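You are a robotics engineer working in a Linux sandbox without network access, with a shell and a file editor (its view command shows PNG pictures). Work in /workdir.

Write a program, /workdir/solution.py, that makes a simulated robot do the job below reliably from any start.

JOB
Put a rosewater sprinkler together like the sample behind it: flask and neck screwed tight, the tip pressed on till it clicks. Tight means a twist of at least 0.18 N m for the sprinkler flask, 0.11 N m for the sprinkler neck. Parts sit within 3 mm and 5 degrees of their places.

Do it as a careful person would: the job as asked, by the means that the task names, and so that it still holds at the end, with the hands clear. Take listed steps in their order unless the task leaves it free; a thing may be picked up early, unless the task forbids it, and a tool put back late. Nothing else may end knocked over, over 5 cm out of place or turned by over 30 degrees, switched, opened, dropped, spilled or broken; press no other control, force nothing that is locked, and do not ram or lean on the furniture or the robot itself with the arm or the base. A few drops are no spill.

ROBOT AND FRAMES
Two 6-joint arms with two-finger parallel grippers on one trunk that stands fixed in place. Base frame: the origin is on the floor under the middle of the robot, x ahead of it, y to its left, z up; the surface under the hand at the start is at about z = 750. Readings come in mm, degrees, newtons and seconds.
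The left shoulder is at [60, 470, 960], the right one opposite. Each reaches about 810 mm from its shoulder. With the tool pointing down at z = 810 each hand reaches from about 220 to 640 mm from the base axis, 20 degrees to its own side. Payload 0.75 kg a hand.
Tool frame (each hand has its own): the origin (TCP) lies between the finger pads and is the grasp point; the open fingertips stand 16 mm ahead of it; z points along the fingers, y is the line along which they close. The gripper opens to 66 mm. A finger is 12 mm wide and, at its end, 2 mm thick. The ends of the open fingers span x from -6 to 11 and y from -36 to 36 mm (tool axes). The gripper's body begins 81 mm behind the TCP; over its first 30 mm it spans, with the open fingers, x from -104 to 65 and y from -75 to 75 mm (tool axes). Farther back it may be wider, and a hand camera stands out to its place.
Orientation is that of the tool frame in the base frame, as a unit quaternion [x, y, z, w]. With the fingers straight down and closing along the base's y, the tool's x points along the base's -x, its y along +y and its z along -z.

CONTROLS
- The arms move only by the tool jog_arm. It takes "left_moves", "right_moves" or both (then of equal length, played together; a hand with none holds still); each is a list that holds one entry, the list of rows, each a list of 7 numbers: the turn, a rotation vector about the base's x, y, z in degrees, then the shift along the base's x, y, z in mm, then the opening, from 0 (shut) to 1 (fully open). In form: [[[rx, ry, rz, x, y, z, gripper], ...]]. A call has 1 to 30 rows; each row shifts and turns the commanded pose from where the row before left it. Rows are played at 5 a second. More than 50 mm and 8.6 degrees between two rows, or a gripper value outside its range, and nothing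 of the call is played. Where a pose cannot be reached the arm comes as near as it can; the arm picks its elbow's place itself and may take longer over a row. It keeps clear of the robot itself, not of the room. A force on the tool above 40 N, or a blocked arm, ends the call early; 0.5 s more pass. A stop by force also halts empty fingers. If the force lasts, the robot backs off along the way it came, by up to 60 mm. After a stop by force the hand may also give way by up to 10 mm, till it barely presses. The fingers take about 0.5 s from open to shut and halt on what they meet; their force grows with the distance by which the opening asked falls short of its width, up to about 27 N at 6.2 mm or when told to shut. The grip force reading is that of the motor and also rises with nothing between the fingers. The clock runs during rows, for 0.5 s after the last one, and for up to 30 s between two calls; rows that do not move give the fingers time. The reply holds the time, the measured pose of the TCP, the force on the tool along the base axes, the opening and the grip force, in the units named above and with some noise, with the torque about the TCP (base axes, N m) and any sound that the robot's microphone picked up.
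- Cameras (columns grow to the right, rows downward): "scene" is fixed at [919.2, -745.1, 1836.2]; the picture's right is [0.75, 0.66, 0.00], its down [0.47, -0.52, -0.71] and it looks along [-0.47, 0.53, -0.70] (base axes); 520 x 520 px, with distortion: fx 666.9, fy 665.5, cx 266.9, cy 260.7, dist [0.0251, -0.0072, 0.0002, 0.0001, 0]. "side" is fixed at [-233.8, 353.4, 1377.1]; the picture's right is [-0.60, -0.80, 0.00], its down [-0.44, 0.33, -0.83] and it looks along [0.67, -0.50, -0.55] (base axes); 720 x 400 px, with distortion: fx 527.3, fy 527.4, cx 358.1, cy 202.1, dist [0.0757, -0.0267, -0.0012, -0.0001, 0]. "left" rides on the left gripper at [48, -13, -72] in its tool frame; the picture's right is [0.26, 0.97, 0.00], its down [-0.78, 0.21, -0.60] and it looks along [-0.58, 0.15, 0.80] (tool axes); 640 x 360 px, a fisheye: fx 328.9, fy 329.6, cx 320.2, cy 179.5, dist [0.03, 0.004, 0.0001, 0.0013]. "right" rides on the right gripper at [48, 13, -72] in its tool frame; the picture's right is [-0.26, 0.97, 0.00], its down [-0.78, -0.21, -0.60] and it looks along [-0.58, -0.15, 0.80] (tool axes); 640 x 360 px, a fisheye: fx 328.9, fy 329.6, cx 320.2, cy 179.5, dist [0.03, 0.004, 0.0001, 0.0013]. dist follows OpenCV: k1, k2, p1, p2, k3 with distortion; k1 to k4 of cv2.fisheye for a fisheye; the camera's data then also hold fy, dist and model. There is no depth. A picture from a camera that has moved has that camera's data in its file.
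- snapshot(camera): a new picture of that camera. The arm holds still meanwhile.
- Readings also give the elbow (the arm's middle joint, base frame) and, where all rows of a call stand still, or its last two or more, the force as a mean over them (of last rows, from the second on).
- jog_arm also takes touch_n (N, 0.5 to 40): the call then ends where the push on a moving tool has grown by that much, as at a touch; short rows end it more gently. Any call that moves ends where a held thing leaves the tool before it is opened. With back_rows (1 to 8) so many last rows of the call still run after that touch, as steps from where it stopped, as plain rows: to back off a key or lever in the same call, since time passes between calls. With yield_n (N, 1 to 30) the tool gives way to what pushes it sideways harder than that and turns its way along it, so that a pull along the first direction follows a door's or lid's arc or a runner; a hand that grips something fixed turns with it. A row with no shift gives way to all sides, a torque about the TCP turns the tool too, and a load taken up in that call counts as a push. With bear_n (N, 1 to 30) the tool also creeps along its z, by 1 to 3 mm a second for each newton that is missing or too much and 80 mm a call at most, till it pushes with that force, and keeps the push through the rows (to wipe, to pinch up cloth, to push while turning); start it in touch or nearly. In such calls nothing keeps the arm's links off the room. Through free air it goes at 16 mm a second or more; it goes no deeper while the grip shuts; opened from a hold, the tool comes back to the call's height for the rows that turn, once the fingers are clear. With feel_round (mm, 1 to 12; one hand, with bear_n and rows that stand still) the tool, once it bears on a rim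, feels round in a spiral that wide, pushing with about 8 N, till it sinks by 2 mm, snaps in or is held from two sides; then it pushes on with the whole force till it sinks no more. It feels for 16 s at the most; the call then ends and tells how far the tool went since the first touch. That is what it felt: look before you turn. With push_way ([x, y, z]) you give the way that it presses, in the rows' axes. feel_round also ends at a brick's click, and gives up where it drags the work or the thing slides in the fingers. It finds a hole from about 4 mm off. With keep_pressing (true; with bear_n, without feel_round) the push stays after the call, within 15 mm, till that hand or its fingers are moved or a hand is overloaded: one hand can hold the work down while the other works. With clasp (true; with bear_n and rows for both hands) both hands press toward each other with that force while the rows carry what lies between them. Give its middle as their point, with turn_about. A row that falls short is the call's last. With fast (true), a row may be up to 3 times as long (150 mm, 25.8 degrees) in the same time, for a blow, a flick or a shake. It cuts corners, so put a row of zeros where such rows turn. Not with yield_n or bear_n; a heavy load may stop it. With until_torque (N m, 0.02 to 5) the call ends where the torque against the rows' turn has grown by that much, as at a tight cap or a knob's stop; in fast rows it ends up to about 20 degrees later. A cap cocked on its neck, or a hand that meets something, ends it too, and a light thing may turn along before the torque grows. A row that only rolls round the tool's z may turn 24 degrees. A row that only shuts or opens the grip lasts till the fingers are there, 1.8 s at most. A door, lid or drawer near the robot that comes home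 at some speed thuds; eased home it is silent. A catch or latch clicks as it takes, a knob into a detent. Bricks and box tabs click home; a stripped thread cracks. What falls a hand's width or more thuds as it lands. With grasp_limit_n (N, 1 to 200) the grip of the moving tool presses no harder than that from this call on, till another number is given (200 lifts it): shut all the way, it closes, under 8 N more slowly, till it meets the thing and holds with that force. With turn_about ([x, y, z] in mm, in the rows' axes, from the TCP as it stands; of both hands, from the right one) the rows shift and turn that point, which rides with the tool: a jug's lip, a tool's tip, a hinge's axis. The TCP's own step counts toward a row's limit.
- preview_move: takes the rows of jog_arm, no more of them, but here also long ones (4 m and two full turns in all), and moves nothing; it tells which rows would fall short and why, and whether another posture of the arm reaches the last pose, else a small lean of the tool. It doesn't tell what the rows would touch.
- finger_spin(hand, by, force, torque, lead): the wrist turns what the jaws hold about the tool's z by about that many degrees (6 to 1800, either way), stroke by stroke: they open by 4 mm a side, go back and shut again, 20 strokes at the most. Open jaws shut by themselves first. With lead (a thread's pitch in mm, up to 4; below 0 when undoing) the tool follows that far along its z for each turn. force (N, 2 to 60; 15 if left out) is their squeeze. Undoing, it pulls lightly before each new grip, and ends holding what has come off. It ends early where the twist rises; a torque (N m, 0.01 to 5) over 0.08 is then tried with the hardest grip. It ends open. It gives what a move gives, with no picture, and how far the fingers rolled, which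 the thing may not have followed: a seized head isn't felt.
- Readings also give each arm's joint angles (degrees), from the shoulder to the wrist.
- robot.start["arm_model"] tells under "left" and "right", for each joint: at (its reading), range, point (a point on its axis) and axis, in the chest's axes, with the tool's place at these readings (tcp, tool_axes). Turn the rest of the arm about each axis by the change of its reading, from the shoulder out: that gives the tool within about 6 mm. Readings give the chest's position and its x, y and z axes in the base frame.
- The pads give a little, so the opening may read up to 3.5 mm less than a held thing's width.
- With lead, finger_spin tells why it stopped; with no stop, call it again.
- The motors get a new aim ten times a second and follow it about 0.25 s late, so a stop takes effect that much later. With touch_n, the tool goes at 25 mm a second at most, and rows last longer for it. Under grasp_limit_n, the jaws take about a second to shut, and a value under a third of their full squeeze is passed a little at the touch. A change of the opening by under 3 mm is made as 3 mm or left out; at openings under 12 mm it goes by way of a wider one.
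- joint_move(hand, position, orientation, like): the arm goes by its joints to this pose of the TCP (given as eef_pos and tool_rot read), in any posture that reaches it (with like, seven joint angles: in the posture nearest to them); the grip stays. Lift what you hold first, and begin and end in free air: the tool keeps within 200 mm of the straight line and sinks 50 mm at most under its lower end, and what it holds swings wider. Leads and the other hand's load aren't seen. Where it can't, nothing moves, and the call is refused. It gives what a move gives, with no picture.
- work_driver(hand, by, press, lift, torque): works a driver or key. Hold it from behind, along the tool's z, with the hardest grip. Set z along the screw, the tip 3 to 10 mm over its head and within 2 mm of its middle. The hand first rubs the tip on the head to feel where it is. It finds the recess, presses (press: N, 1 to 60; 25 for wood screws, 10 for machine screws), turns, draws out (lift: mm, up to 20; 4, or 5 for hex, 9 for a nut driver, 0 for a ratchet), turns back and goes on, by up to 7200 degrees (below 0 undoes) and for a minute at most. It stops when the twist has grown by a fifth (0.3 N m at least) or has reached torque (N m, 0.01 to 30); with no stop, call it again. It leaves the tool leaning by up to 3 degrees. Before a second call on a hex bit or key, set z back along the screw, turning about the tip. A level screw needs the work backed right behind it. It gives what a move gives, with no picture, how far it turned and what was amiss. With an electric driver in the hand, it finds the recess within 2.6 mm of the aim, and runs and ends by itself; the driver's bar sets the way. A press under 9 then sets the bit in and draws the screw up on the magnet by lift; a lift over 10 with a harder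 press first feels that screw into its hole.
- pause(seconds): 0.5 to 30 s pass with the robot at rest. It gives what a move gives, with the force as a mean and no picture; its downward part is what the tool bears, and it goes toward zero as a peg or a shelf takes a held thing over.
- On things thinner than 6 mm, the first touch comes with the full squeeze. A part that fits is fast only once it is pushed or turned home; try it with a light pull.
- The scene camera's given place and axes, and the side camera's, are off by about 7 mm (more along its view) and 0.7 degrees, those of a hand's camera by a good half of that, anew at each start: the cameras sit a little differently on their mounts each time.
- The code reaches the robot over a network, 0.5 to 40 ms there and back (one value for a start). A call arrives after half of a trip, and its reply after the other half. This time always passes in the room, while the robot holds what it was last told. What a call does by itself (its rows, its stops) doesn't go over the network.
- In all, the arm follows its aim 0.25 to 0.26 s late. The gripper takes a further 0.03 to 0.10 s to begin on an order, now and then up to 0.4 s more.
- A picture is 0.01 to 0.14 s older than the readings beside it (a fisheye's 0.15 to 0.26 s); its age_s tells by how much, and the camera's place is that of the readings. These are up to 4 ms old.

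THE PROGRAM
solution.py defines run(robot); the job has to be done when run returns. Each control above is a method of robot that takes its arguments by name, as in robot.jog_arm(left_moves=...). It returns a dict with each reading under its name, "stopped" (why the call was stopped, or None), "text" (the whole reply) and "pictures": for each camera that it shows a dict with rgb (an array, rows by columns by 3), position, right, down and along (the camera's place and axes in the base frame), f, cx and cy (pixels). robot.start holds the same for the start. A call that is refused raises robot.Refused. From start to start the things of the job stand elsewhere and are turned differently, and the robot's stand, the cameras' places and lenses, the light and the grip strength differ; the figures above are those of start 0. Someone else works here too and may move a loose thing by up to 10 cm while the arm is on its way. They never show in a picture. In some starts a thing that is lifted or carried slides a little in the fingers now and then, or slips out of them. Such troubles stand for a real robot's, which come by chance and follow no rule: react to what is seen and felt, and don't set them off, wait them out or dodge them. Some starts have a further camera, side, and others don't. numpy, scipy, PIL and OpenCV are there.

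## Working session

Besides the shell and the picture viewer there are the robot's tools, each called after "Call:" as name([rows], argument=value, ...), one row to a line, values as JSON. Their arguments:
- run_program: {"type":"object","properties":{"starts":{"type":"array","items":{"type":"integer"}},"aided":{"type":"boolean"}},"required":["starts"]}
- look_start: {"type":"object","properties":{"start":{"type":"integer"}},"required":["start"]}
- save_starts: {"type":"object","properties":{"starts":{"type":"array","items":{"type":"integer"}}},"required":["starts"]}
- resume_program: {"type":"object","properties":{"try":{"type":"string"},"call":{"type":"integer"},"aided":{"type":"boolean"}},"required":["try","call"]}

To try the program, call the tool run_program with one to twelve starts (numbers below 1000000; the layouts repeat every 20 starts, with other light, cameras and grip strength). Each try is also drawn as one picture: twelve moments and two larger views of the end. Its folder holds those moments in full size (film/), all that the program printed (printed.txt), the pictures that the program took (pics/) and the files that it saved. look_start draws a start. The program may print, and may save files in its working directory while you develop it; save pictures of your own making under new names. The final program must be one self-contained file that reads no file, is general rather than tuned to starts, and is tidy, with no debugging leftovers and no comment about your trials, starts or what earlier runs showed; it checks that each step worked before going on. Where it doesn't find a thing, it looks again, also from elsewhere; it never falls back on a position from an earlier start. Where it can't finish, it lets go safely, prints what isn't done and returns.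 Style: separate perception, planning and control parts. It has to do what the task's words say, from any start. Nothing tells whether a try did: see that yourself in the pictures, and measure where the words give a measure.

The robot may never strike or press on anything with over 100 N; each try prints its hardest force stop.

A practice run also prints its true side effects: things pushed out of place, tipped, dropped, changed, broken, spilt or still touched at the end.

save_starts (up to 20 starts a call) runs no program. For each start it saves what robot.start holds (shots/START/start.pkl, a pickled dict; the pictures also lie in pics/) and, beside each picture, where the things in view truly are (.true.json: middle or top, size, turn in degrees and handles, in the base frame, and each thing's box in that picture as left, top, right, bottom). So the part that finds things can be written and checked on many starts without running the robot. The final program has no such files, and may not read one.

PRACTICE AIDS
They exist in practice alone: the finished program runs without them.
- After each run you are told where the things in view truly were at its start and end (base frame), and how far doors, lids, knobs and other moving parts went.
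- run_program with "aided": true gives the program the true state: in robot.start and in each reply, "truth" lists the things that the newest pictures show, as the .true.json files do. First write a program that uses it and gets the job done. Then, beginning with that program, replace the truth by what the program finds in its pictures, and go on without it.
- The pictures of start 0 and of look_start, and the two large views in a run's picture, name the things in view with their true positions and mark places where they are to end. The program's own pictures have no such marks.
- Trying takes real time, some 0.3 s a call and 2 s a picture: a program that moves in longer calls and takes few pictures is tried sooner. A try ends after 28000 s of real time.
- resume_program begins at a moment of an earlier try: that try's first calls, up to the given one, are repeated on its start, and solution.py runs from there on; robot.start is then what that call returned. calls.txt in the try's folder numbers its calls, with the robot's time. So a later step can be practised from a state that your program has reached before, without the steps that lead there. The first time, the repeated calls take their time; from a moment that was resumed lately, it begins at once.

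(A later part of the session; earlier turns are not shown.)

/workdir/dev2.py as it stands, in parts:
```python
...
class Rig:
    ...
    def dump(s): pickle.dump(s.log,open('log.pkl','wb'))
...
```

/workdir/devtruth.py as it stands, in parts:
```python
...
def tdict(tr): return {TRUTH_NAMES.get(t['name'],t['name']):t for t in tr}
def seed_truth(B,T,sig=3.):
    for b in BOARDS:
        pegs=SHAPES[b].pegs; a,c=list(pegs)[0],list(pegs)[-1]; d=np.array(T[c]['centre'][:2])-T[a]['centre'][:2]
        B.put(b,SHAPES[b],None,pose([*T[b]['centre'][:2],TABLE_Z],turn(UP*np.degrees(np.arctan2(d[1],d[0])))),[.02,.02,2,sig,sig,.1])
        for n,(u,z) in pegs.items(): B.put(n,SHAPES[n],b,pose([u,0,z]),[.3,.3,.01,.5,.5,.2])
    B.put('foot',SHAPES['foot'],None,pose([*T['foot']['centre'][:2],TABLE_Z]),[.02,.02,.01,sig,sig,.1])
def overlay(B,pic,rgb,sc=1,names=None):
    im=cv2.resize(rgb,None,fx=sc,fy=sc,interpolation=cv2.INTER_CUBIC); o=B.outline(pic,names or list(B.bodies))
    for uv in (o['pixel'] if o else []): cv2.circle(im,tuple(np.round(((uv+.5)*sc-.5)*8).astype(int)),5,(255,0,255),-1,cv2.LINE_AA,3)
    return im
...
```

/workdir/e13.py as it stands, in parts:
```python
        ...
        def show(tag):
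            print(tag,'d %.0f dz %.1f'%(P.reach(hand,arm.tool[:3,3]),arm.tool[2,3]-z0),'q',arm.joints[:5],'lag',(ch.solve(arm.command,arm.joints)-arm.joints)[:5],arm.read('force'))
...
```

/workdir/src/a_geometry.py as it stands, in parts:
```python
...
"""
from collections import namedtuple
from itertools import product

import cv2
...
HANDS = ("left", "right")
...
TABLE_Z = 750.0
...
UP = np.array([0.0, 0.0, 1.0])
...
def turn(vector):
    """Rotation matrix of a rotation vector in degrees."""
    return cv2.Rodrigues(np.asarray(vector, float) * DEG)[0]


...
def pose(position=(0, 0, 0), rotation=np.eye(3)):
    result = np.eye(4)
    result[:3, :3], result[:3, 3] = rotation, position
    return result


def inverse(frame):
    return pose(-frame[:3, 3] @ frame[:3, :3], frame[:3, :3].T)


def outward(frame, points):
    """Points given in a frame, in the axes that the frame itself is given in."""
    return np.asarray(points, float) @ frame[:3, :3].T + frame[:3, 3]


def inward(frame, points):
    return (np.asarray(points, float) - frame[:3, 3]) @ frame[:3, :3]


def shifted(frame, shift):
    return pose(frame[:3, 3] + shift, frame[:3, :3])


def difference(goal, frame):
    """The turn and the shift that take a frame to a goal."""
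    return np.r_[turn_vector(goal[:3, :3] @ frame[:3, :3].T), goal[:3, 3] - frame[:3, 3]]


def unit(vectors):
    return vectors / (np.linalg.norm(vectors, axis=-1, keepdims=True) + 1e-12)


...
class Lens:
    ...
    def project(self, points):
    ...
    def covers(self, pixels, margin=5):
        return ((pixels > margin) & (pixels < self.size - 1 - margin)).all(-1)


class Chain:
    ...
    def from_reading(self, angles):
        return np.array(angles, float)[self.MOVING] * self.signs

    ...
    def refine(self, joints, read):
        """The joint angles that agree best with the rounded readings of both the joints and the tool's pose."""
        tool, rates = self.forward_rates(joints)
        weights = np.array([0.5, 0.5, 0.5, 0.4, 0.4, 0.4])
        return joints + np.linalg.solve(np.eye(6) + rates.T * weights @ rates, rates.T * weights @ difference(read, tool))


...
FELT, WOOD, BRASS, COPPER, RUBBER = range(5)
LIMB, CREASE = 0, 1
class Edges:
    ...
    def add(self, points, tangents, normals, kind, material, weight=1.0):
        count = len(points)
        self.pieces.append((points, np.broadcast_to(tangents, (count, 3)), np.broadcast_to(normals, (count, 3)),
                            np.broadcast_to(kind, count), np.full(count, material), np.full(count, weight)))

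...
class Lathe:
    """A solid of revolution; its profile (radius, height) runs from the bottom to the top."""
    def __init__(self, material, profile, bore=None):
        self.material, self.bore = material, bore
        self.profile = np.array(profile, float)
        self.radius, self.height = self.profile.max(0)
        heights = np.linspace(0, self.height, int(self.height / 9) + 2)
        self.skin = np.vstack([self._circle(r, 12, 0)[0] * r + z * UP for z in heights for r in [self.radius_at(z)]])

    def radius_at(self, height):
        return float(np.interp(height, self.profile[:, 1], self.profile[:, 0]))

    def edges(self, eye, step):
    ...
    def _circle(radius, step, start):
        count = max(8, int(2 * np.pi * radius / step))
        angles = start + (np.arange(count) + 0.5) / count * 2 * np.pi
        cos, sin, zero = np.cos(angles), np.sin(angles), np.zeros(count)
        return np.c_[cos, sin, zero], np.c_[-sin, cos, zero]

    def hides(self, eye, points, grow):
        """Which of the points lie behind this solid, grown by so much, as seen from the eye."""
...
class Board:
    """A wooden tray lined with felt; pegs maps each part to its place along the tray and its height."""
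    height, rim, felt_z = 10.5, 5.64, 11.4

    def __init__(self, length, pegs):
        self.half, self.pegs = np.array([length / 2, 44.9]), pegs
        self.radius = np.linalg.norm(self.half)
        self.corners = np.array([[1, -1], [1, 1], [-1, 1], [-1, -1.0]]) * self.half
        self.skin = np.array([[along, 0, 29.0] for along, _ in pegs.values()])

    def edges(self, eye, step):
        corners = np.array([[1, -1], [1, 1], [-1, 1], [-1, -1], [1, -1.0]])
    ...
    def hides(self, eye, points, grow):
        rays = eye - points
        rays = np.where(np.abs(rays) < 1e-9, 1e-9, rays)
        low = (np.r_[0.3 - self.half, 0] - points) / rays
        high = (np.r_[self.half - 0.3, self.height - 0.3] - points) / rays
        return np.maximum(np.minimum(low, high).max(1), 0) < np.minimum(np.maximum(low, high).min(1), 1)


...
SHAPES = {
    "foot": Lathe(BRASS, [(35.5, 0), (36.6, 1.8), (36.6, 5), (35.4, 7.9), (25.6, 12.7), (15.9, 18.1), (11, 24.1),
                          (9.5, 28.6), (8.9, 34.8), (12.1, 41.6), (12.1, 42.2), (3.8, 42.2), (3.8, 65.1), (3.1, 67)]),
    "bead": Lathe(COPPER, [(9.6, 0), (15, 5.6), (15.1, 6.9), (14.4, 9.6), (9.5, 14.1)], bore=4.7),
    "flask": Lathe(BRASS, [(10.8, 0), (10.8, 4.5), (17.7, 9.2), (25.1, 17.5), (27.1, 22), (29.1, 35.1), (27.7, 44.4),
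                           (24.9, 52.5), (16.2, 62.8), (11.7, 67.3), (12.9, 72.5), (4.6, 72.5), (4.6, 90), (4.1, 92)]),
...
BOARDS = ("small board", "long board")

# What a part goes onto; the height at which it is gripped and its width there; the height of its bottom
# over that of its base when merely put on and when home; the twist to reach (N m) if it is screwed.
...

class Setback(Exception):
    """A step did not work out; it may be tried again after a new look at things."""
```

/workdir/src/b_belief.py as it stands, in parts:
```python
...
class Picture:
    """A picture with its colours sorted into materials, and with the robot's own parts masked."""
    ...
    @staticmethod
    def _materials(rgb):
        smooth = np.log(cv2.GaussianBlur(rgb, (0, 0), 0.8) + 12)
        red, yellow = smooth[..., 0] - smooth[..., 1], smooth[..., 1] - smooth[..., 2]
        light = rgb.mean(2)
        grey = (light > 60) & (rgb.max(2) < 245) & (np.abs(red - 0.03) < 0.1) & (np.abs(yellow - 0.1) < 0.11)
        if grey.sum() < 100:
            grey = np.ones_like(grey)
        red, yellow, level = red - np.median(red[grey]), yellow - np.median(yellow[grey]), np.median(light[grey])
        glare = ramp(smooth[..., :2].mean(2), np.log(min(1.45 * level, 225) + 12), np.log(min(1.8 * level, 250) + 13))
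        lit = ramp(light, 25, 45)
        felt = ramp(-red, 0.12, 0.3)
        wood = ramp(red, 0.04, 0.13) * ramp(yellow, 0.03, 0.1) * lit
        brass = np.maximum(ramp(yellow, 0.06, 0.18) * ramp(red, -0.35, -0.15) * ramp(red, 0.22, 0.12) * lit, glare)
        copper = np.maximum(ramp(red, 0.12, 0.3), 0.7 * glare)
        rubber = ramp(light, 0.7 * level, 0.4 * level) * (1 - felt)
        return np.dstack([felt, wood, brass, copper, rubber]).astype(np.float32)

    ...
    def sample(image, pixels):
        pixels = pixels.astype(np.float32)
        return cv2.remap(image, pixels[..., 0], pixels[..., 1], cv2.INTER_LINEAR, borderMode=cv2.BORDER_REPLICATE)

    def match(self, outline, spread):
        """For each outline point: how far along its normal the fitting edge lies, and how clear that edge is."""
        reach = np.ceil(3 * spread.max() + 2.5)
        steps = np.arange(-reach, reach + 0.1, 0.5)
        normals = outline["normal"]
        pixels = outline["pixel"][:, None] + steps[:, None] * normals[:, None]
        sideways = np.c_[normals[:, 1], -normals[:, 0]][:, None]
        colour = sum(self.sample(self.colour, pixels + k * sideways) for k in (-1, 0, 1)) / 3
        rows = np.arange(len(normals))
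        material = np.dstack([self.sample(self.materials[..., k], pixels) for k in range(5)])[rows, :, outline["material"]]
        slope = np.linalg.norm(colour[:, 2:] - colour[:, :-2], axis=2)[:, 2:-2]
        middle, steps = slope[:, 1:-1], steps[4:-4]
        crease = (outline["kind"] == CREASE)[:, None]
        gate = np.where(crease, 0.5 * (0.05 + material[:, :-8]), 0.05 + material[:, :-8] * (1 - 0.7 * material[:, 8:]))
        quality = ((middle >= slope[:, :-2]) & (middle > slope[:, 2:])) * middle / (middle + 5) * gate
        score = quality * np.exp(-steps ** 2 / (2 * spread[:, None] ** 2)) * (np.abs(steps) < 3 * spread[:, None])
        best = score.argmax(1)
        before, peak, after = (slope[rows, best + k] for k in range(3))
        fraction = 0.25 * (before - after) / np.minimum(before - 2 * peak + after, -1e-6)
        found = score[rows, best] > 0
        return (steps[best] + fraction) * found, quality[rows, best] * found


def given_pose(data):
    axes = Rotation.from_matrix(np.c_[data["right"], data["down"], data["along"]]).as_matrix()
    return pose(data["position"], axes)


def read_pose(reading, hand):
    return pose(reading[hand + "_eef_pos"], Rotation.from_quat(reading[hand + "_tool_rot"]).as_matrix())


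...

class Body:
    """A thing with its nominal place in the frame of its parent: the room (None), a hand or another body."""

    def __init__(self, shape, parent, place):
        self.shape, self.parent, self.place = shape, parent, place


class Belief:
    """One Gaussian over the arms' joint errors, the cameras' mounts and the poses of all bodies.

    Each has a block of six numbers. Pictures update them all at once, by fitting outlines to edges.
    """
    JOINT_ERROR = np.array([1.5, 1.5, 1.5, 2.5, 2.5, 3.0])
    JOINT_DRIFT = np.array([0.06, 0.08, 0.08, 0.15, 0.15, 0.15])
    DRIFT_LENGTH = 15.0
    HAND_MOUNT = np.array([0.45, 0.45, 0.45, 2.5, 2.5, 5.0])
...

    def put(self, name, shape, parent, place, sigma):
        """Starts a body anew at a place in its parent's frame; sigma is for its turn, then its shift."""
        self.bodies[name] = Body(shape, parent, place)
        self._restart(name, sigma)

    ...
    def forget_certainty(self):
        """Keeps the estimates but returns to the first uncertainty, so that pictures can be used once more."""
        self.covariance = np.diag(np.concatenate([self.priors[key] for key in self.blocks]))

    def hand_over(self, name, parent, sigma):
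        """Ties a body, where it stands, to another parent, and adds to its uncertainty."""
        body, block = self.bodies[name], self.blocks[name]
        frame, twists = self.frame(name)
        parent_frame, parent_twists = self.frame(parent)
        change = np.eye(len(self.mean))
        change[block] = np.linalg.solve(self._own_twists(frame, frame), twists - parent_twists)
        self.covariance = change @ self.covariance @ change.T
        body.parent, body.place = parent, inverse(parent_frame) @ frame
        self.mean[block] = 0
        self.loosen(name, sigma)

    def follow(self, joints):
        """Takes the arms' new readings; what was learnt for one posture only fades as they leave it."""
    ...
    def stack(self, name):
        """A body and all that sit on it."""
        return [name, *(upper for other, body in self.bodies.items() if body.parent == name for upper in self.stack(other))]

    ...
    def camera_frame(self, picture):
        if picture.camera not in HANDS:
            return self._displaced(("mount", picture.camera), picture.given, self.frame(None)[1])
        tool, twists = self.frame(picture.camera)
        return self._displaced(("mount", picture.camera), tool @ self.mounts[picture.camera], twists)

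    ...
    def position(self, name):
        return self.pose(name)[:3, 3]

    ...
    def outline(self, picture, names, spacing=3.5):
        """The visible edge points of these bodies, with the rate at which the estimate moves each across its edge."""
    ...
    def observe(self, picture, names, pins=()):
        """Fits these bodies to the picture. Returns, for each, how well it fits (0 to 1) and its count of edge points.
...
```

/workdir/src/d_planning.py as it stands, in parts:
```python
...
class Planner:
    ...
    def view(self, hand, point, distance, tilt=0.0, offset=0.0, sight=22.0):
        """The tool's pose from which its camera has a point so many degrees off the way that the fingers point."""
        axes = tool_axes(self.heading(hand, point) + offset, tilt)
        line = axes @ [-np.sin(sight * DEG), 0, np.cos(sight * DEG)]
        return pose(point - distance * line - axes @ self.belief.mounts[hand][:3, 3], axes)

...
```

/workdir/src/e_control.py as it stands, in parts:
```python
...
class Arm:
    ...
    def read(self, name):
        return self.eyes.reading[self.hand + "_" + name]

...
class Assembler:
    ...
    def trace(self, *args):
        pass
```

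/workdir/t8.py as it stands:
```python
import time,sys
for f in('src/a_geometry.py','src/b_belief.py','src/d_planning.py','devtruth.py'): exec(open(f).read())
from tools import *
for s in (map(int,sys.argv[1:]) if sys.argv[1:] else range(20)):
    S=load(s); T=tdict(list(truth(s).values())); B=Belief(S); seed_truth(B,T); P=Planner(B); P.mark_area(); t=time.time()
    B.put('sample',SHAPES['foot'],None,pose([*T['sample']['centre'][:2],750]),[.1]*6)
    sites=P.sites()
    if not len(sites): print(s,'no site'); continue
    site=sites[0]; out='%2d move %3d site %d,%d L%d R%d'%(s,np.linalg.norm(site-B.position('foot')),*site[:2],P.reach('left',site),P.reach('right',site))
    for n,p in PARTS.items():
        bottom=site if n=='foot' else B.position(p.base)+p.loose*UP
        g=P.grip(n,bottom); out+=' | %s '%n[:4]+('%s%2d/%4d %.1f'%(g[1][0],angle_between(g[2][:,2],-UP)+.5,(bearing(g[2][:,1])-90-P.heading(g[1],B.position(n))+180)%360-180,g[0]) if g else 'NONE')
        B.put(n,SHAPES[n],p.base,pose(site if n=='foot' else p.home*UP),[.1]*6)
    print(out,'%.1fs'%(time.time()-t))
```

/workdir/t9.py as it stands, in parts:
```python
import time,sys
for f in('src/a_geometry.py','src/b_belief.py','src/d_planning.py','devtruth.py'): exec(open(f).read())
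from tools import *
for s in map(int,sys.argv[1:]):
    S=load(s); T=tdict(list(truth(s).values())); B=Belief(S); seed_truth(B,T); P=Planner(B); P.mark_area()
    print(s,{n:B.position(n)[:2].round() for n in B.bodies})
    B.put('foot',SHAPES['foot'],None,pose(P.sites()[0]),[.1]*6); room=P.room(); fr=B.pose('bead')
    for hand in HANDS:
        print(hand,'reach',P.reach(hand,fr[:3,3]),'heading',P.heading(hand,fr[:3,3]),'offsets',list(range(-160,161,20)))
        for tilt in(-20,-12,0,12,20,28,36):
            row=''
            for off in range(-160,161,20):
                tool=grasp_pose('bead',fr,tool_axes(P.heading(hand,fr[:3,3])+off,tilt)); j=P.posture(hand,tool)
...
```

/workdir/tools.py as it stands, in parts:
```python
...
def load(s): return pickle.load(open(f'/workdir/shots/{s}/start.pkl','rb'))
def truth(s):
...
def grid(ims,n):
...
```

View /workdir/v/a.png

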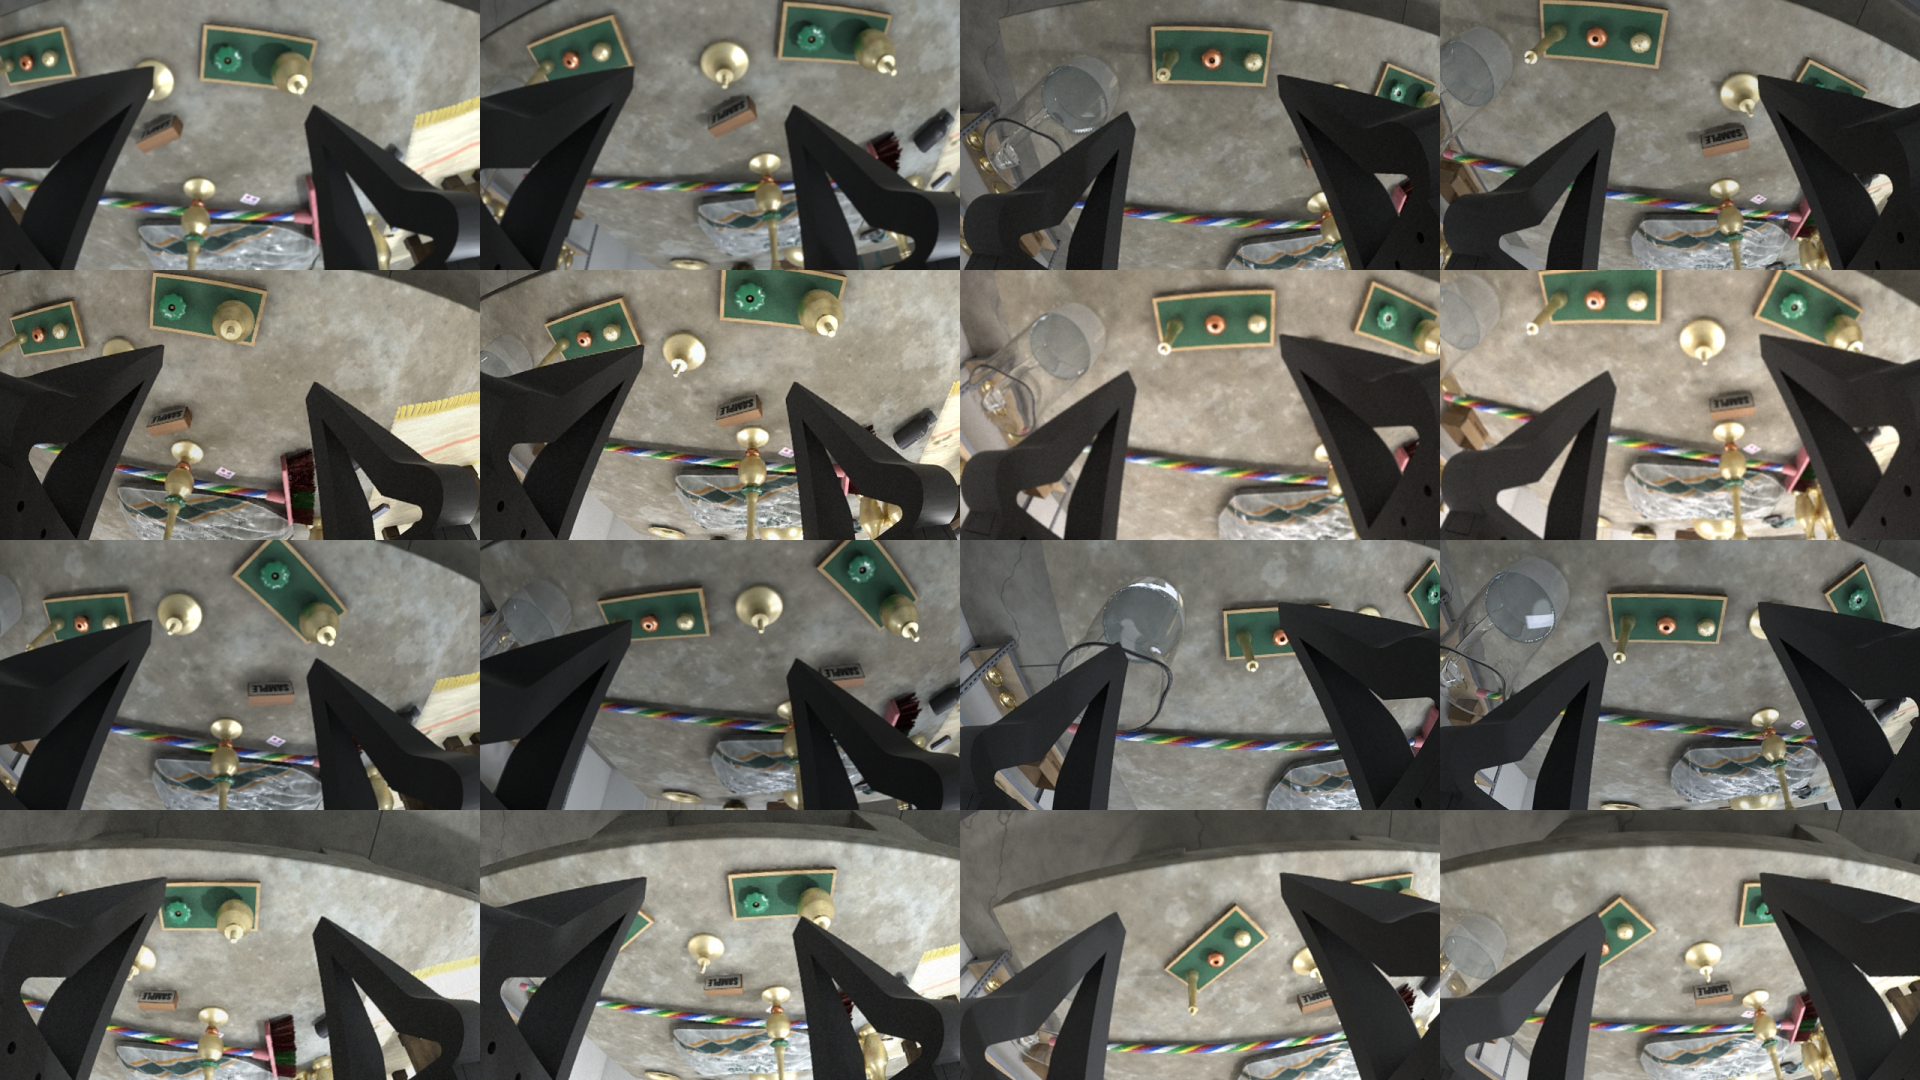

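```bash
cd /workdir && export OMP_NUM_THREADS=1 && cat > ed.py <<'E'
class Ed:
    def __init__(s,p): s.p='/workdir/'+p; s.s=open(s.p).read()
    def rep(s,a,b):
        assert s.s.count(a)>=1,a
        s.s=s.s.replace(a,b); s.save(); return s
    def between(s,a,b,new):
        i=s.s.index(a); j=s.s.index(b,i) if b else len(s.s); s.s=s.s[:i]+new+s.s[j:]; s.save(); return s
    def save(s): open(s.p,'w').write(s.s)
E
python - <<'E'
from ed import Ed
g=Ed('src/a_geometry.py')
g.rep("from collections import namedtuple\n","from collections import namedtuple\nfrom copy import copy\n")
g.rep("""for r in [self.radius_at(z)]])
""","""for r in [self.radius_at(z)]])
        self.heart = self._circle(1.0, 1.0, 0)[0] * self.radius / 2 + self.profile[self.profile[:, 0].argmax(), 1] * UP
""")
g.rep("""    height, rim, felt_z = 10.5, 5.64, 11.4
""","""    material, height, rim, felt_z = FELT, 10.5, 5.64, 11.4
""")
g.rep("""for along, _ in pegs.values()])
""","""for along, _ in pegs.values()])
        self.heart = np.array([turn(UP * angle) @ [28, 0, self.felt_z] for angle in range(0, 360, 45)])
""")
g.between("# What a part goes onto;","class Setback",'''# A grip is the height of the pads' middle over a part's bottom, and the part's width there.
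Grip = namedtuple("Grip", "height width")
# What a part goes onto; the height of its bottom over that of its base when merely put on and when home;
# the grip to carry it; for a screwed part, the grip to turn it and the twist to reach (N m).
Part = namedtuple("Part", "base loose home carry drive twist", defaults=(None, None))
PARTS = {
    "foot": Part(None, 0.0, 0.0, Grip(39.0, 24.2)),
    "bead": Part("foot", 42.2, 42.2, Grip(6.5, 30.2)),
    "flask": Part("foot", 59.9, 56.3, Grip(35.0, 58.2), Grip(35.0, 58.2), 0.18),
    "collar": Part("flask", 72.5, 72.5, Grip(6.5, 40.6)),
    "neck": Part("flask", 87.6, 83.5, Grip(33.0, 15.5), Grip(11.0, 24.2), 0.11),
    "tip": Part("neck", 96.0, 90.0, Grip(16.7, 28.2)),
}


def whole_sprinkler():
    """The shape of all parts put together."""
    bottoms, profile = {None: 0.0}, []
    for name, part in PARTS.items():
        bottoms[name] = bottoms[part.base] + part.home
        own = SHAPES[name].profile + [0, bottoms[name]]
        profile = [point for point in profile if point[1] <= own[0, 1] + 0.01 and point[0] > 5] + list(own)
    return Lathe(BRASS, profile)


SHAPES["sample"] = whole_sprinkler()


''')
b=Ed('src/b_belief.py')
b.between("class Body:","class Belief:",'''# A thing with its nominal place in the frame of its parent: the room (None), a hand or another body.
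Body = namedtuple("Body", "shape parent place")


''')
b.rep("""    def put(self, name, shape, parent, place, sigma):""","""    def copy(self):
        twin = copy(self)
        for field in ("mean", "covariance", "blocks", "priors", "bodies", "joints"):
            setattr(twin, field, getattr(self, field).copy())
        return twin

    def put(self, name, parent, place, sigma):""")
b.rep("Body(shape, parent, place)\n        self._restart","Body(SHAPES[name], parent, place)\n        self._restart")
b.rep("        body.parent, body.place = parent, inverse(parent_frame) @ frame\n","        self.bodies[name] = body._replace(parent=parent, place=inverse(parent_frame) @ frame)\n")
b.rep("""    def match(self, outline, spread):""",'''    def material_at(self, camera, points, material):
        """How much the picture shows of a material at rows of points, and whether it shows those points at all."""
        local = inward(camera, points)
        pixels = self.lens.project(local)
        shown = (local[..., 2] > 5) & self.lens.covers(pixels) & (self.sample(self.masked.view(np.uint8), pixels) == 0)
        return self.sample(self.materials[..., material], pixels) * shown, shown

    def match(self, outline, spread):''')
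b.rep("""    def _materials(rgb):""","""    def _materials(rgb):""")
d=Ed('devtruth.py')
d.rep("B.put(b,SHAPES[b],","B.put(b,").rep("B.put(n,SHAPES[n],","B.put(n,").rep("B.put('foot',SHAPES['foot'],","B.put('foot',")
for f in('t8.py','t9.py'):
    e=Ed(f); e.s=e.s.replace("SHAPES['foot'],","").replace("SHAPES[n],",""); e.save()
E
cat > src/c_eyes.py <<'E'


# ======================================================================== perception: finding things

def stances(name):
    """The ways in which a thing can rest on the table, as poses with the middle of its heart over the origin."""
    if name in BOARDS:
        return [pose(rotation=turn(UP * angle)) for angle in range(0, 360, 10)]
    return [np.eye(4)]


def probes(shape, frame, eye, pixel_angle):
    """Pairs of points just inside and just outside a shape's outline."""
    local_eye = inward(frame, eye)
    pixel = pixel_angle * np.linalg.norm(local_eye)
    points, tangents, normals, kind, material, _ = shape.edges(local_eye, 5 * pixel)
    keep = (kind == LIMB) & (material == shape.material) & ~shape.hides(local_eye, points, -0.25)
    across = unit(np.cross(tangents, points - local_eye))
    across *= np.sign((across * normals).sum(1, keepdims=True))
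    depths = (3.0 * pixel, 8.0) if isinstance(shape, Board) else (2.0 * pixel,)
    return [outward(frame, np.vstack([(points + side * depth * across)[keep] for depth in depths])) for side in (-1, 1)]


def candidates(picture, camera, name, spots, count):
    """The few poses over these spots of the table at which a thing's outline stands out best in a picture."""
    shape, ways = SHAPES[name], stances(name)
    filled = picture.material_at(camera, spots[:, None] + outward(ways[0], shape.heart), shape.material)[0]
    spots = spots[filled.mean(1) > 0.4]
    tiles, found = spots[:, :2] // 60, []
    for tile in np.unique(tiles, axis=0):
        near = spots[(tiles == tile).all(1)]
        for stance in ways:
            pair = probes(shape, shifted(stance, near.mean(0)), camera[:3, 3], 1 / picture.lens.focal[0])
            (inner, shown), (outer, also_shown) = (
                picture.material_at(camera, (near - near.mean(0))[:, None] + points, shape.material) for points in pair)
            contrast = ((inner - outer) * shown * also_shown).mean(1)
            found.append((contrast.max(), shifted(stance, near[contrast.argmax()])))
    chosen = []
    for contrast, frame in sorted(found, key=lambda entry: -entry[0]):
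        if contrast > 0.15 and len(chosen) < count and all(np.abs(difference(frame, other)).max() > 25 for other in chosen):
            chosen.append(frame)
    return chosen


def spots_between(low, high, step=3.0):
    xs, ys = np.meshgrid(np.arange(low[0], high[0], step), np.arange(low[1], high[1], step))
    return np.c_[xs.ravel(), ys.ravel(), np.full(xs.size, TABLE_Z)]


# How well a thing fits a picture at a pose, and the pins that lead a fit there.
Sighting = namedtuple("Sighting", "score frame pins")


class Eyes:
    """Keeps the belief up to date with the robot's readings and pictures."""
    ON_PEG = (0.3, 0.3, 0.01, 0.5, 0.5, 0.2)
    WORK_AREA = ((200, -480), (800, 480))
    FARTHEST_MOVE = 125.0
    MISFIT, GOOD_FIT, FEWEST_POINTS = 0.08, 0.16, 25

    def __init__(self, robot):
        self.robot, self.belief = robot, Belief(robot.start)
        self.missing, self.moved = set(), set()
        self.note(robot.start)

    def note(self, reply):
        self.reading = reply
        self.belief.follow({hand: chain.refine(chain.from_reading(reply[hand + "_joint angles"]), read_pose(reply, hand))
                            for hand, chain in self.belief.chains.items()})

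    def picture(self, camera):
        belief = self.belief
        data = self.robot.snapshot(camera=camera)["pictures"][camera]
        joints = dict(belief.joints)
        if camera in HANDS:
            joints[camera] = belief.chains[camera].refine(joints[camera], given_pose(data) @ inverse(belief.mounts[camera]))
            belief.follow(joints)
        return Picture(camera, data, joints, {hand: self.reading[hand + "_finger_gap"] for hand in HANDS})

    def look(self, camera, seek=()):
        """Takes a picture and fits all things to it. Those that are not in their places, or asked for, are sought."""
        belief, picture = self.belief, self.picture(camera)
        trial = belief.copy()
        self.fits = trial.observe(picture, list(belief.bodies))
        wanted = [name for name, body in belief.bodies.items() if body.parent is None and self.misfits(name)]
        wanted += [name for name in seek if name not in belief.bodies]
        pins = [pin for name in wanted for pin in self.seek(picture, name)]
        if pins:
            self.fits = belief.observe(picture, list(belief.bodies), pins)
        else:
            belief.mean, belief.covariance = trial.mean, trial.covariance
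        return picture

    def misfits(self, name):
        score, count = self.fits[name]
        return count >= self.FEWEST_POINTS and score < self.MISFIT

    # ---------------------------------------------------------------- seeking

    def _stand(self, belief, name, frame):
        """Starts a thing anew, roughly at a pose on the table; a new board comes with its parts."""
        new = name not in belief.bodies
        belief.put(name, None, frame, (0.02, 0.02, 10.0 if name in BOARDS else 0.01, 40.0, 40.0, 0.1))
        if new and name in BOARDS:
            for part, (along, height) in SHAPES[name].pegs.items():
                belief.put(part, name, pose([along, 0, height]), self.ON_PEG)

    def _sighting(self, picture, name, frame):
        trial = self.belief.copy()
        self._stand(trial, name, frame)
        fits = trial.observe(picture, trial.stack(name))
        scores = [score for part, (score, count) in fits.items() if part not in ("collar", "fingers") and count > 12]
        if fits[name][1] < 1.5 * self.FEWEST_POINTS or (name in BOARDS and len(scores) < len(fits) - 2):
            return Sighting(0.0, frame, [])
        if name in ("foot", "sample") and name not in self.belief.bodies and self._bears_bead(picture, trial, name) != (name == "sample"):
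            return Sighting(0.0, frame, [])
        camera = trial.camera_frame(picture)[0]
        pins = [(name, point, picture.lens.project(inward(camera, outward(trial.pose(name), point))))
                for point in ([[60, 0, 10], [-60, 0, 10]] if name in BOARDS else [[0, 0, 10]])]
        return Sighting(min(fits[name][0], 1.5 * np.median(scores)), frame, pins)

    @staticmethod
    def _bears_bead(picture, belief, name):
        """Whether a foot has a bead on it, as the sample's has; None where the picture does not tell."""
        ring = outward(shifted(belief.pose(name), PARTS["bead"].home * UP), SHAPES["bead"].heart * [1.5, 1.5, 1])
        camera = belief.camera_frame(picture)[0]
        copper, shown = picture.material_at(camera, ring[None], COPPER)
        brass = picture.material_at(camera, ring[None], BRASS)[0]
        return bool((copper > brass + 0.1).mean() > 0.2) if shown.all() else None

    def seek(self, picture, name):
        """Searches a picture for a thing on the table and starts it anew where it is found. Returns its pins."""
        belief, known = self.belief, name in self.belief.bodies
        place = belief.position(name) if known else None
        spots = spots_between(*((place - self.FARTHEST_MOVE, place + self.FARTHEST_MOVE) if known else self.WORK_AREA))
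        frames = candidates(picture, belief.camera_frame(picture)[0], name, spots, 4)
        best = max((self._sighting(picture, name, frame) for frame in frames), key=lambda sighting: sighting.score, default=None)
        self.tried = name, best and best.score, len(frames)
        if best is None or best.score < self.GOOD_FIT:
            return []
        if known:
            shift = np.linalg.norm(best.frame[:3, 3] - place)
            doubt = np.sqrt(np.trace(belief.doubt(name, picture.camera, place)))
            if doubt > 5 and shift < 3 * doubt:
                return best.pins
            if shift > 5:
                self.moved.add(name)
        self._stand(belief, name, best.frame)
        return best.pins
E
cat > t10.py <<'E'
import time,sys
for f in('src/a_geometry.py','src/b_belief.py','src/c_eyes.py','src/d_planning.py','devtruth.py'): exec(open(f).read())
from tools import *
import tools
class Fake:
    def snapshot(s,camera): return s.r
seek0=Eyes.seek
def seek(s,p,n):
    t=time.time(); r=seek0(s,p,n); s.txt+=' [%s %.2f/%d%s]'%(n[:4],s.tried[1] or 0,s.tried[2],'+' if r else ''); return r
Eyes.seek=seek
V='-v' in sys.argv; ims=[]
for s in [int(a) for a in sys.argv[1:] if a!='-v']:
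    S,L=pickle.load(open(glob.glob(f'runs/*_start{s}/log.pkl')[0],'rb')); F=Fake(); F.start=S; E=Eyes(F); B=E.belief; T=tdict(list(truth(s%20).values())); pics=[]; t0=time.time()
    for n,k,r in L:
        if n!='snapshot': E.note(r); continue
        if k['camera']=='scene': continue
        F.r=r; E.txt=''; t=time.time(); pic=E.look(k['camera'],(*BOARDS,'foot','sample')); pics.append(pic)
        if V: print(' ',k['camera'][0],E.txt,'|',' '.join('%s:%.2f'%(k[:4],v[0]) for k,v in E.fits.items() if v[1]>8),'%.1fs'%(time.time()-t)); ims.append(overlay(B,pic,r['pictures'][k['camera']]['rgb']))
    q=dict(B.joints); B.forget_certainty()
    for pic in pics: B.follow(pic.joints); B.observe(pic,list(B.bodies))
    B.follow(q)
    print(s,'%.0fs'%(time.time()-t0),E.moved,*['%s %s'%(n[:4],(B.position(n)[:2]-T[n]['centre'][:2]).round() if n in B.bodies else 'NONE') for n in('flask','collar','neck','tip','foot','sample')],flush=True)
if ims: save('a',grid(ims[:9],3))
E
python t10.py 100 -v
```

```text
Traceback (most recent call last):
  File "/workdir/t10.py", line 17, in <module>
    F.r=r; E.txt=''; t=time.time(); pic=E.look(k['camera'],(*BOARDS,'foot','sample')); pics.append(pic)
                                        ~~~~~~^^^^^^^^^^^^^^^^^^^^^^^^^^^^^^^^^^^^^^^
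  File "<string>", line 87, in look
  File "/workdir/t10.py", line 9, in seek
    t=time.time(); r=seek0(s,p,n); s.txt+=' [%s %.2f/%d%s]'%(n[:4],s.tried[1] or 0,s.tried[2],'+' if r else ''); return r
                     ~~~~~^^^^^^^
  File "<string>", line 136, in seek
  File "<string>", line 27, in candidates
  File "<string>", line 56, in material_at
  File "<string>", line 50, in sample
cv2.error: OpenCV(4.12.0) /io/opencv/modules/imgproc/src/imgwarp.cpp:1713: error: (-215:Assertion failed) dst.cols < SHRT_MAX && dst.rows < SHRT_MAX && src.cols < SHRT_MAX && src.rows < SHRT_MAX in function 'remap'
```

```bash
cd /workdir && export OMP_NUM_THREADS=1 && python - <<'E'
from ed import Ed
b=Ed('src/b_belief.py')
b.between("        shown = (local[..., 2] > 5) & self.lens.covers(pixels) & (self.sample(self.masked","    def match(",'''        shown = (local[..., 2] > 5) & self.lens.covers(pixels)
        columns, rows = np.moveaxis(np.round(pixels).astype(int) * shown[..., None], -1, 0)
        shown &= ~self.masked[rows, columns]
        return self.materials[rows, columns, material] * shown, shown

''')
b.rep("a material at rows of points","a material at some points")
E
python t10.py 100 -v
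```

```text
  l  [smal 0.39/4+] [long 0.05/4] [foot 0.17/4+] [samp 0.24/2+] | smal:0.43 coll:0.06 flas:0.08 foot:0.19 samp:0.24 fing:0.60 4.2s
  l  [foot 0.16/2] [long 0.04/4] | smal:0.23 coll:0.05 flas:0.07 foot:0.05 samp:0.24 fing:0.57 2.3s
  l  [foot 0.12/1] [long 0.08/4] | smal:0.40 flas:0.03 foot:0.03 samp:0.24 fing:0.54 2.2s
  l  [foot 0.19/1+] [long 0.02/4] | smal:0.38 flas:0.05 foot:0.20 fing:0.50 2.0s
  r  [smal 0.36/4+] [foot 0.00/0] [samp 0.00/0] [long 0.52/4+] | smal:0.06 coll:0.01 flas:0.03 foot:0.00 long:0.51 neck:0.28 bead:0.64 fing:0.65 3.4s
  r  [foot 0.00/0] [samp 0.25/2+] | smal:0.19 coll:0.03 flas:0.05 foot:0.01 samp:0.29 long:0.53 neck:0.41 bead:0.63 fing:0.63 0.8s
  r  [smal 0.42/4+] [foot 0.22/3+] | smal:0.56 coll:0.03 flas:0.01 foot:0.26 long:0.56 neck:0.31 bead:0.50 tip:0.33 fing:0.62 1.7s
  r  | smal:0.40 coll:0.04 flas:0.05 samp:0.33 long:0.44 neck:0.36 bead:0.65 tip:0.43 fing:0.66 0.3s
100 19s {'sample', 'small board', 'foot'} flas [ -46. -485.] coll [ -32. -306.] neck [-2. -2.] tip [-0. -2.] foot [ 19. 346.] samp [ 4. -3.]
```

View /workdir/v/a.png

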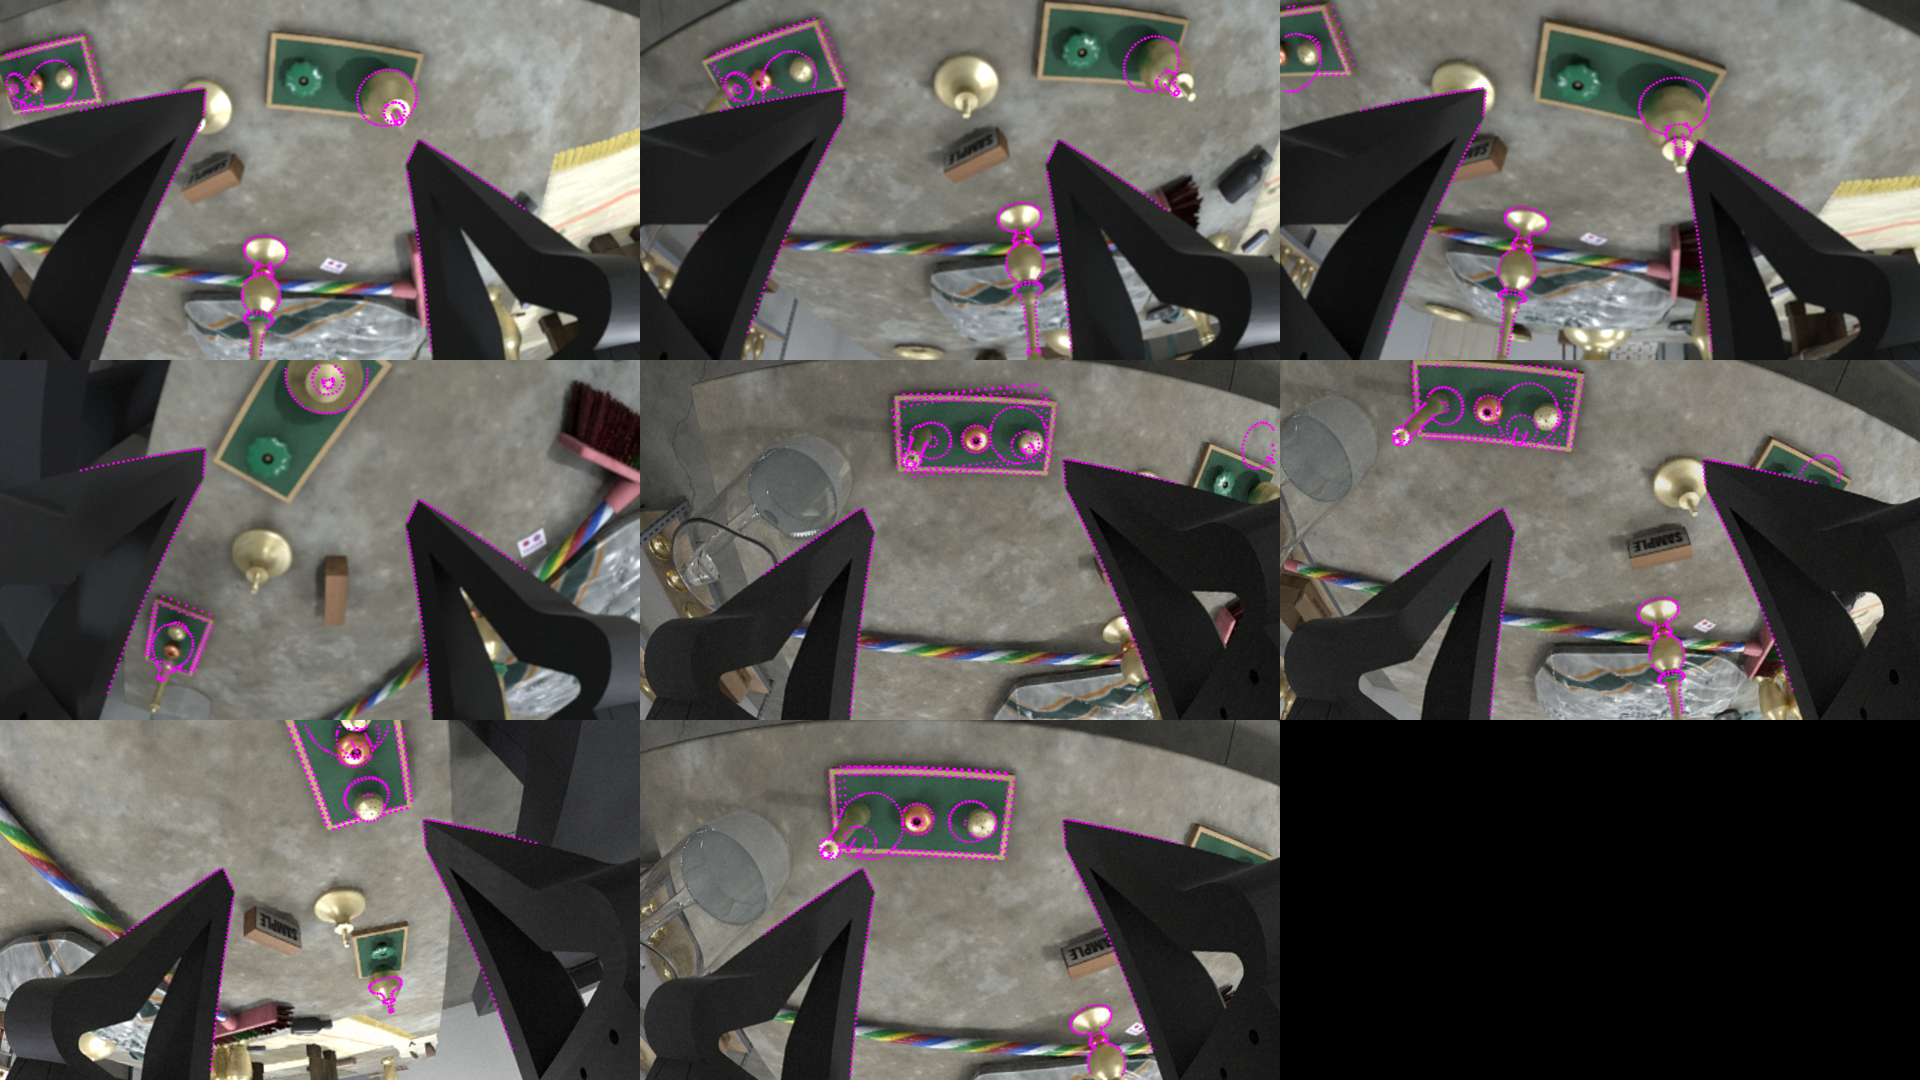

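```bash
cd /workdir && export OMP_NUM_THREADS=1 && python - <<'E'
from ed import Ed
c=Ed('src/c_eyes.py')
c.between("    def _sighting(","    @staticmethod\n    def _bears_bead",'''    def _sighting(self, picture, name, frame):
        """Fits a thing and all on it, starting from a pose; the part that agrees least gives the score."""
        trial = self.belief.copy()
        self._stand(trial, name, frame)
        score, count = trial.observe(picture, trial.stack(name))[name]
        camera = trial.camera_frame(picture)[0]
        scores = [score * (count > self.FEWEST_POINTS)]
        self.dbg = [score, count]
        for part in trial.stack(name):
            inner, outer = probes(SHAPES[part], trial.pose(part), camera[:3, 3], 1 / picture.lens.focal[0])
            contrast, shown = picture.contrast(camera, inner, outer, SHAPES[part].material)
            self.dbg += [part[:4], contrast.sum() / max(shown.sum(), 1), shown.mean(), picture.material_at(camera, outer, FELT)[0].mean()]
        if name in ("foot", "sample"):
            self.dbg += [self._bears_bead(picture, trial, name)]
        pins = [(name, point, picture.lens.project(inward(camera, outward(trial.pose(name), point))))
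                for point in ([[60, 0, 10], [-60, 0, 10]] if name in BOARDS else [[0, 0, 10]])]
        return Sighting(min(scores), frame, pins)

''')
c.between("            (inner, shown), (outer, also_shown) = (","            found.append(",'''            inner, outer = ((near - near.mean(0))[:, None] + points for points in pair)
            contrast = picture.contrast(camera, inner, outer, shape.material)[0].mean(1)
''')
b=Ed('src/b_belief.py')
b.rep("    def match(self, outline, spread):",'''    def contrast(self, camera, inner, outer, material):
        """How much more of a material shows at the inner points than at the outer ones, and which pairs show."""
        (inside, shown), (outside, also_shown) = (self.material_at(camera, points, material) for points in (inner, outer))
        return (inside - outside) * (shown & also_shown), shown & also_shown

    def match(self, outline, spread):''')
E
cat > t11.py <<'E'
import time,sys
for f in('src/a_geometry.py','src/b_belief.py','src/c_eyes.py','src/d_planning.py','devtruth.py'): exec(open(f).read())
from tools import *
class Fake:
    def snapshot(s,camera): return s.r
out=[]
for s in map(int,sys.argv[2:]):
    S,L=pickle.load(open(glob.glob(f'runs/*_start{s}/log.pkl')[0],'rb')); F=Fake(); F.start=S; E=Eyes(F); B=E.belief; T=tdict(list(truth(s%20).values())); i=-1
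    G=Belief(S); seed_truth(G,T)
    for n,k,r in L:
        if n!='snapshot': E.note(r); continue
        i+=1
        if i not in(0,1,4,5): continue
        F.r=r; pic=E.picture(k['camera'])
        for name in(*BOARDS,'foot','sample'):
            for fr in candidates(pic,B.camera_frame(pic)[0],name,spots_between(*E.WORK_AREA),4):
                E._sighting(pic,name,fr); ok=np.linalg.norm(fr[:2,3]-T[name]['centre'][:2])<60 and (name not in BOARDS or fr[:3,0]@G.pose(name)[:3,0]>.8)
                out.append((name,ok,s,i,E.dbg))
pickle.dump(out,open(sys.argv[1],'wb'))
E
python t11.py v/c1.pkl 100 101 102 103 104 & python t11.py v/c2.pkl 105 106 107 108 109; wait
python - <<'E'
import pickle,numpy as np
o=pickle.load(open('/workdir/v/c1.pkl','rb'))+pickle.load(open('/workdir/v/c2.pkl','rb'))
f=lambda d:' '.join('%.2f'%x if isinstance(x,(float,np.floating)) else str(x) for x in d)
for name in('small board','long board','foot','sample'):
    for ok in(True,False):
        R=[x for x in o if x[0]==name and x[1]==ok]
        def key(x):
            d=x[4]; return min([d[0]*2]+[d[j+1] for j in range(2,len(d)-3,4) if d[j]!='coll'])
        R.sort(key=key,reverse=not ok); print(name,ok,len(R),np.percentile([key(x) for x in R],[10,50,90]).round(2))
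        for x in R[:7]: print('   ',x[2],x[3],f(x[4]))
E
```

```text
small board True 33 [0.   0.59 0.71]
    106 0 0.39 75 smal 0.75 0.74 0.06 coll -0.06 0.72 0.40 flas -0.06 1.00 0.52
    105 0 0.26 69 smal 0.70 0.78 0.06 coll 0.00 0.74 0.00 flas -0.05 1.00 0.40
    106 4 0.44 28 smal 1.00 0.38 0.00 coll 0.04 0.56 0.54 flas 0.00 0.00 0.00
    109 4 0.44 30 smal 1.00 0.42 0.00 coll 0.03 1.00 0.97 flas 0.00 0.00 0.00
    105 1 0.25 87 smal 0.50 0.88 0.05 coll -0.01 1.00 0.51 flas 0.00 0.40 0.26
    108 1 0.25 90 smal 0.50 0.97 0.05 coll 0.00 1.00 0.40 flas 0.01 0.62 0.23
    101 0 0.17 95 smal 0.57 1.00 0.05 coll -0.08 1.00 0.29 flas 0.04 1.00 0.43
small board False 127 [-0.03  0.06  0.17]
    109 1 0.38 92 smal 0.97 0.82 0.00 coll -0.16 1.00 0.76 flas 0.52 0.11 0.20
    105 5 0.28 85 smal 0.59 1.00 0.08 coll 0.09 1.00 0.59 flas 0.25 1.00 0.22
    108 4 0.29 82 smal 0.61 1.00 0.10 coll 0.15 1.00 0.57 flas 0.23 1.00 0.25
    104 4 0.39 95 smal 0.61 0.96 0.09 coll 0.06 1.00 0.68 flas 0.23 1.00 0.32
    101 5 0.36 76 smal 0.60 0.83 0.04 coll 0.09 1.00 0.64 flas 0.22 1.00 0.26
    103 5 0.45 56 smal 0.88 0.63 0.00 coll -0.09 1.00 0.73 flas 0.20 1.00 0.33
    103 4 0.35 100 smal 0.82 1.00 0.06 coll -0.11 1.00 0.76 flas 0.19 1.00 0.45
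long board True 39 [0.   0.62 0.75]
    107 4 0.29 114 long 0.64 1.00 0.05 neck 0.11 1.00 0.58 bead 0.00 1.00 0.80 tip -0.22 1.00 0.00
    102 4 0.21 90 long 0.64 0.79 0.10 neck 0.03 1.00 0.63 bead 0.00 1.00 0.67 tip 0.01 1.00 0.07
    104 1 0.58 53 long 1.00 0.50 0.00 neck 0.00 0.00 0.00 bead 1.00 0.40 0.19 tip 0.87 1.00 0.96
    105 4 0.26 90 long 0.61 0.87 0.15 neck 0.00 1.00 0.31 bead 0.04 1.00 0.65 tip 0.00 0.00 0.00
    105 5 0.20 109 long 0.34 1.00 0.16 neck 0.01 1.00 0.18 bead 0.18 1.00 0.74 tip 0.00 1.00 0.00
    106 1 0.39 90 long 0.96 0.83 0.00 neck 0.00 0.00 0.00 bead 0.96 1.00 0.51 tip 0.74 1.00 0.92
    106 4 0.49 56 long 0.92 0.53 0.00 neck 0.83 1.00 0.52 bead 0.91 0.50 0.37 tip 0.00 0.00 0.00
long board False 121 [-0.07  0.    0.19]
    103 1 0.39 57 long 0.90 0.66 0.00 neck 0.32 0.52 0.42 bead 0.78 1.00 0.62 tip 0.48 1.00 0.49
    102 1 0.51 80 long 0.96 0.70 0.00 neck 0.29 1.00 0.58 bead 0.93 1.00 0.55 tip 0.47 0.64 0.31
    100 4 0.49 114 long 0.89 1.00 0.00 neck 0.29 1.00 0.36 bead 0.90 1.00 0.54 tip 0.61 1.00 0.86
    100 1 0.31 61 long 0.90 0.62 0.00 neck 0.28 0.54 0.39 bead 0.95 1.00 0.50 tip 0.57 0.94 0.50
    103 4 0.40 115 long 0.89 1.00 0.00 neck 0.28 1.00 0.33 bead 0.64 1.00 0.42 tip 0.59 1.00 0.82
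    101 4 0.44 111 long 0.93 0.93 0.00 neck 0.27 1.00 0.46 bead 0.87 1.00 0.54 tip 0.45 1.00 0.75
    100 0 0.47 69 long 1.00 0.80 0.00 neck 0.27 1.00 0.48 bead 0.98 1.00 0.62 tip 0.55 0.58 0.34
foot True 25 [0.52 0.59 0.66]
    107 5 0.19 81 foot 0.40 0.95 0.00 False
    108 0 0.21 34 foot 0.50 0.41 0.00 None
    100 5 0.26 72 foot 0.60 0.84 0.00 False
    103 1 0.32 82 foot 0.52 1.00 0.00 False
    100 1 0.30 90 foot 0.52 1.00 0.00 False
    105 5 0.32 88 foot 0.53 1.00 0.00 False
    102 5 0.35 82 foot 0.53 1.00 0.00 False
foot False 125 [0.11 0.22 0.38]
    107 1 0.32 23 foot 0.62 0.30 0.00 None
    109 1 0.28 31 foot 0.86 0.35 0.00 None
    106 0 0.24 88 foot 0.46 1.00 0.22 False
    103 1 0.22 88 foot 0.51 1.00 0.17 False
    106 5 0.25 62 foot 0.44 1.00 0.00 True
    108 1 0.21 62 foot 0.42 1.00 0.00 True
    106 0 0.21 68 foot 0.42 1.00 0.00 True
sample True 34 [0.4  0.46 0.55]
    103 5 0.27 165 samp 0.37 0.89 0.01 True
    103 5 0.27 165 samp 0.38 0.89 0.01 True
    100 0 0.24 135 samp 0.40 0.74 0.05 True
    103 0 0.28 145 samp 0.40 0.79 0.05 True
    109 0 0.25 100 samp 0.41 0.50 0.02 True
    105 0 0.30 144 samp 0.41 0.78 0.05 True
    104 5 0.26 148 samp 0.42 0.81 0.04 True
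sample False 35 [0.16 0.21 0.36]
    101 5 0.27 141 samp 0.56 0.83 0.01 True
    108 5 0.27 123 samp 0.50 0.81 0.02 True
    104 1 0.27 152 samp 0.44 0.80 0.08 True
    100 5 0.28 138 samp 0.41 0.79 0.03 True
    109 1 0.18 112 samp 0.29 0.49 0.00 False
    109 1 0.15 98 samp 0.28 0.51 0.06 False
    103 1 0.19 124 samp 0.28 0.78 0.01 False
```

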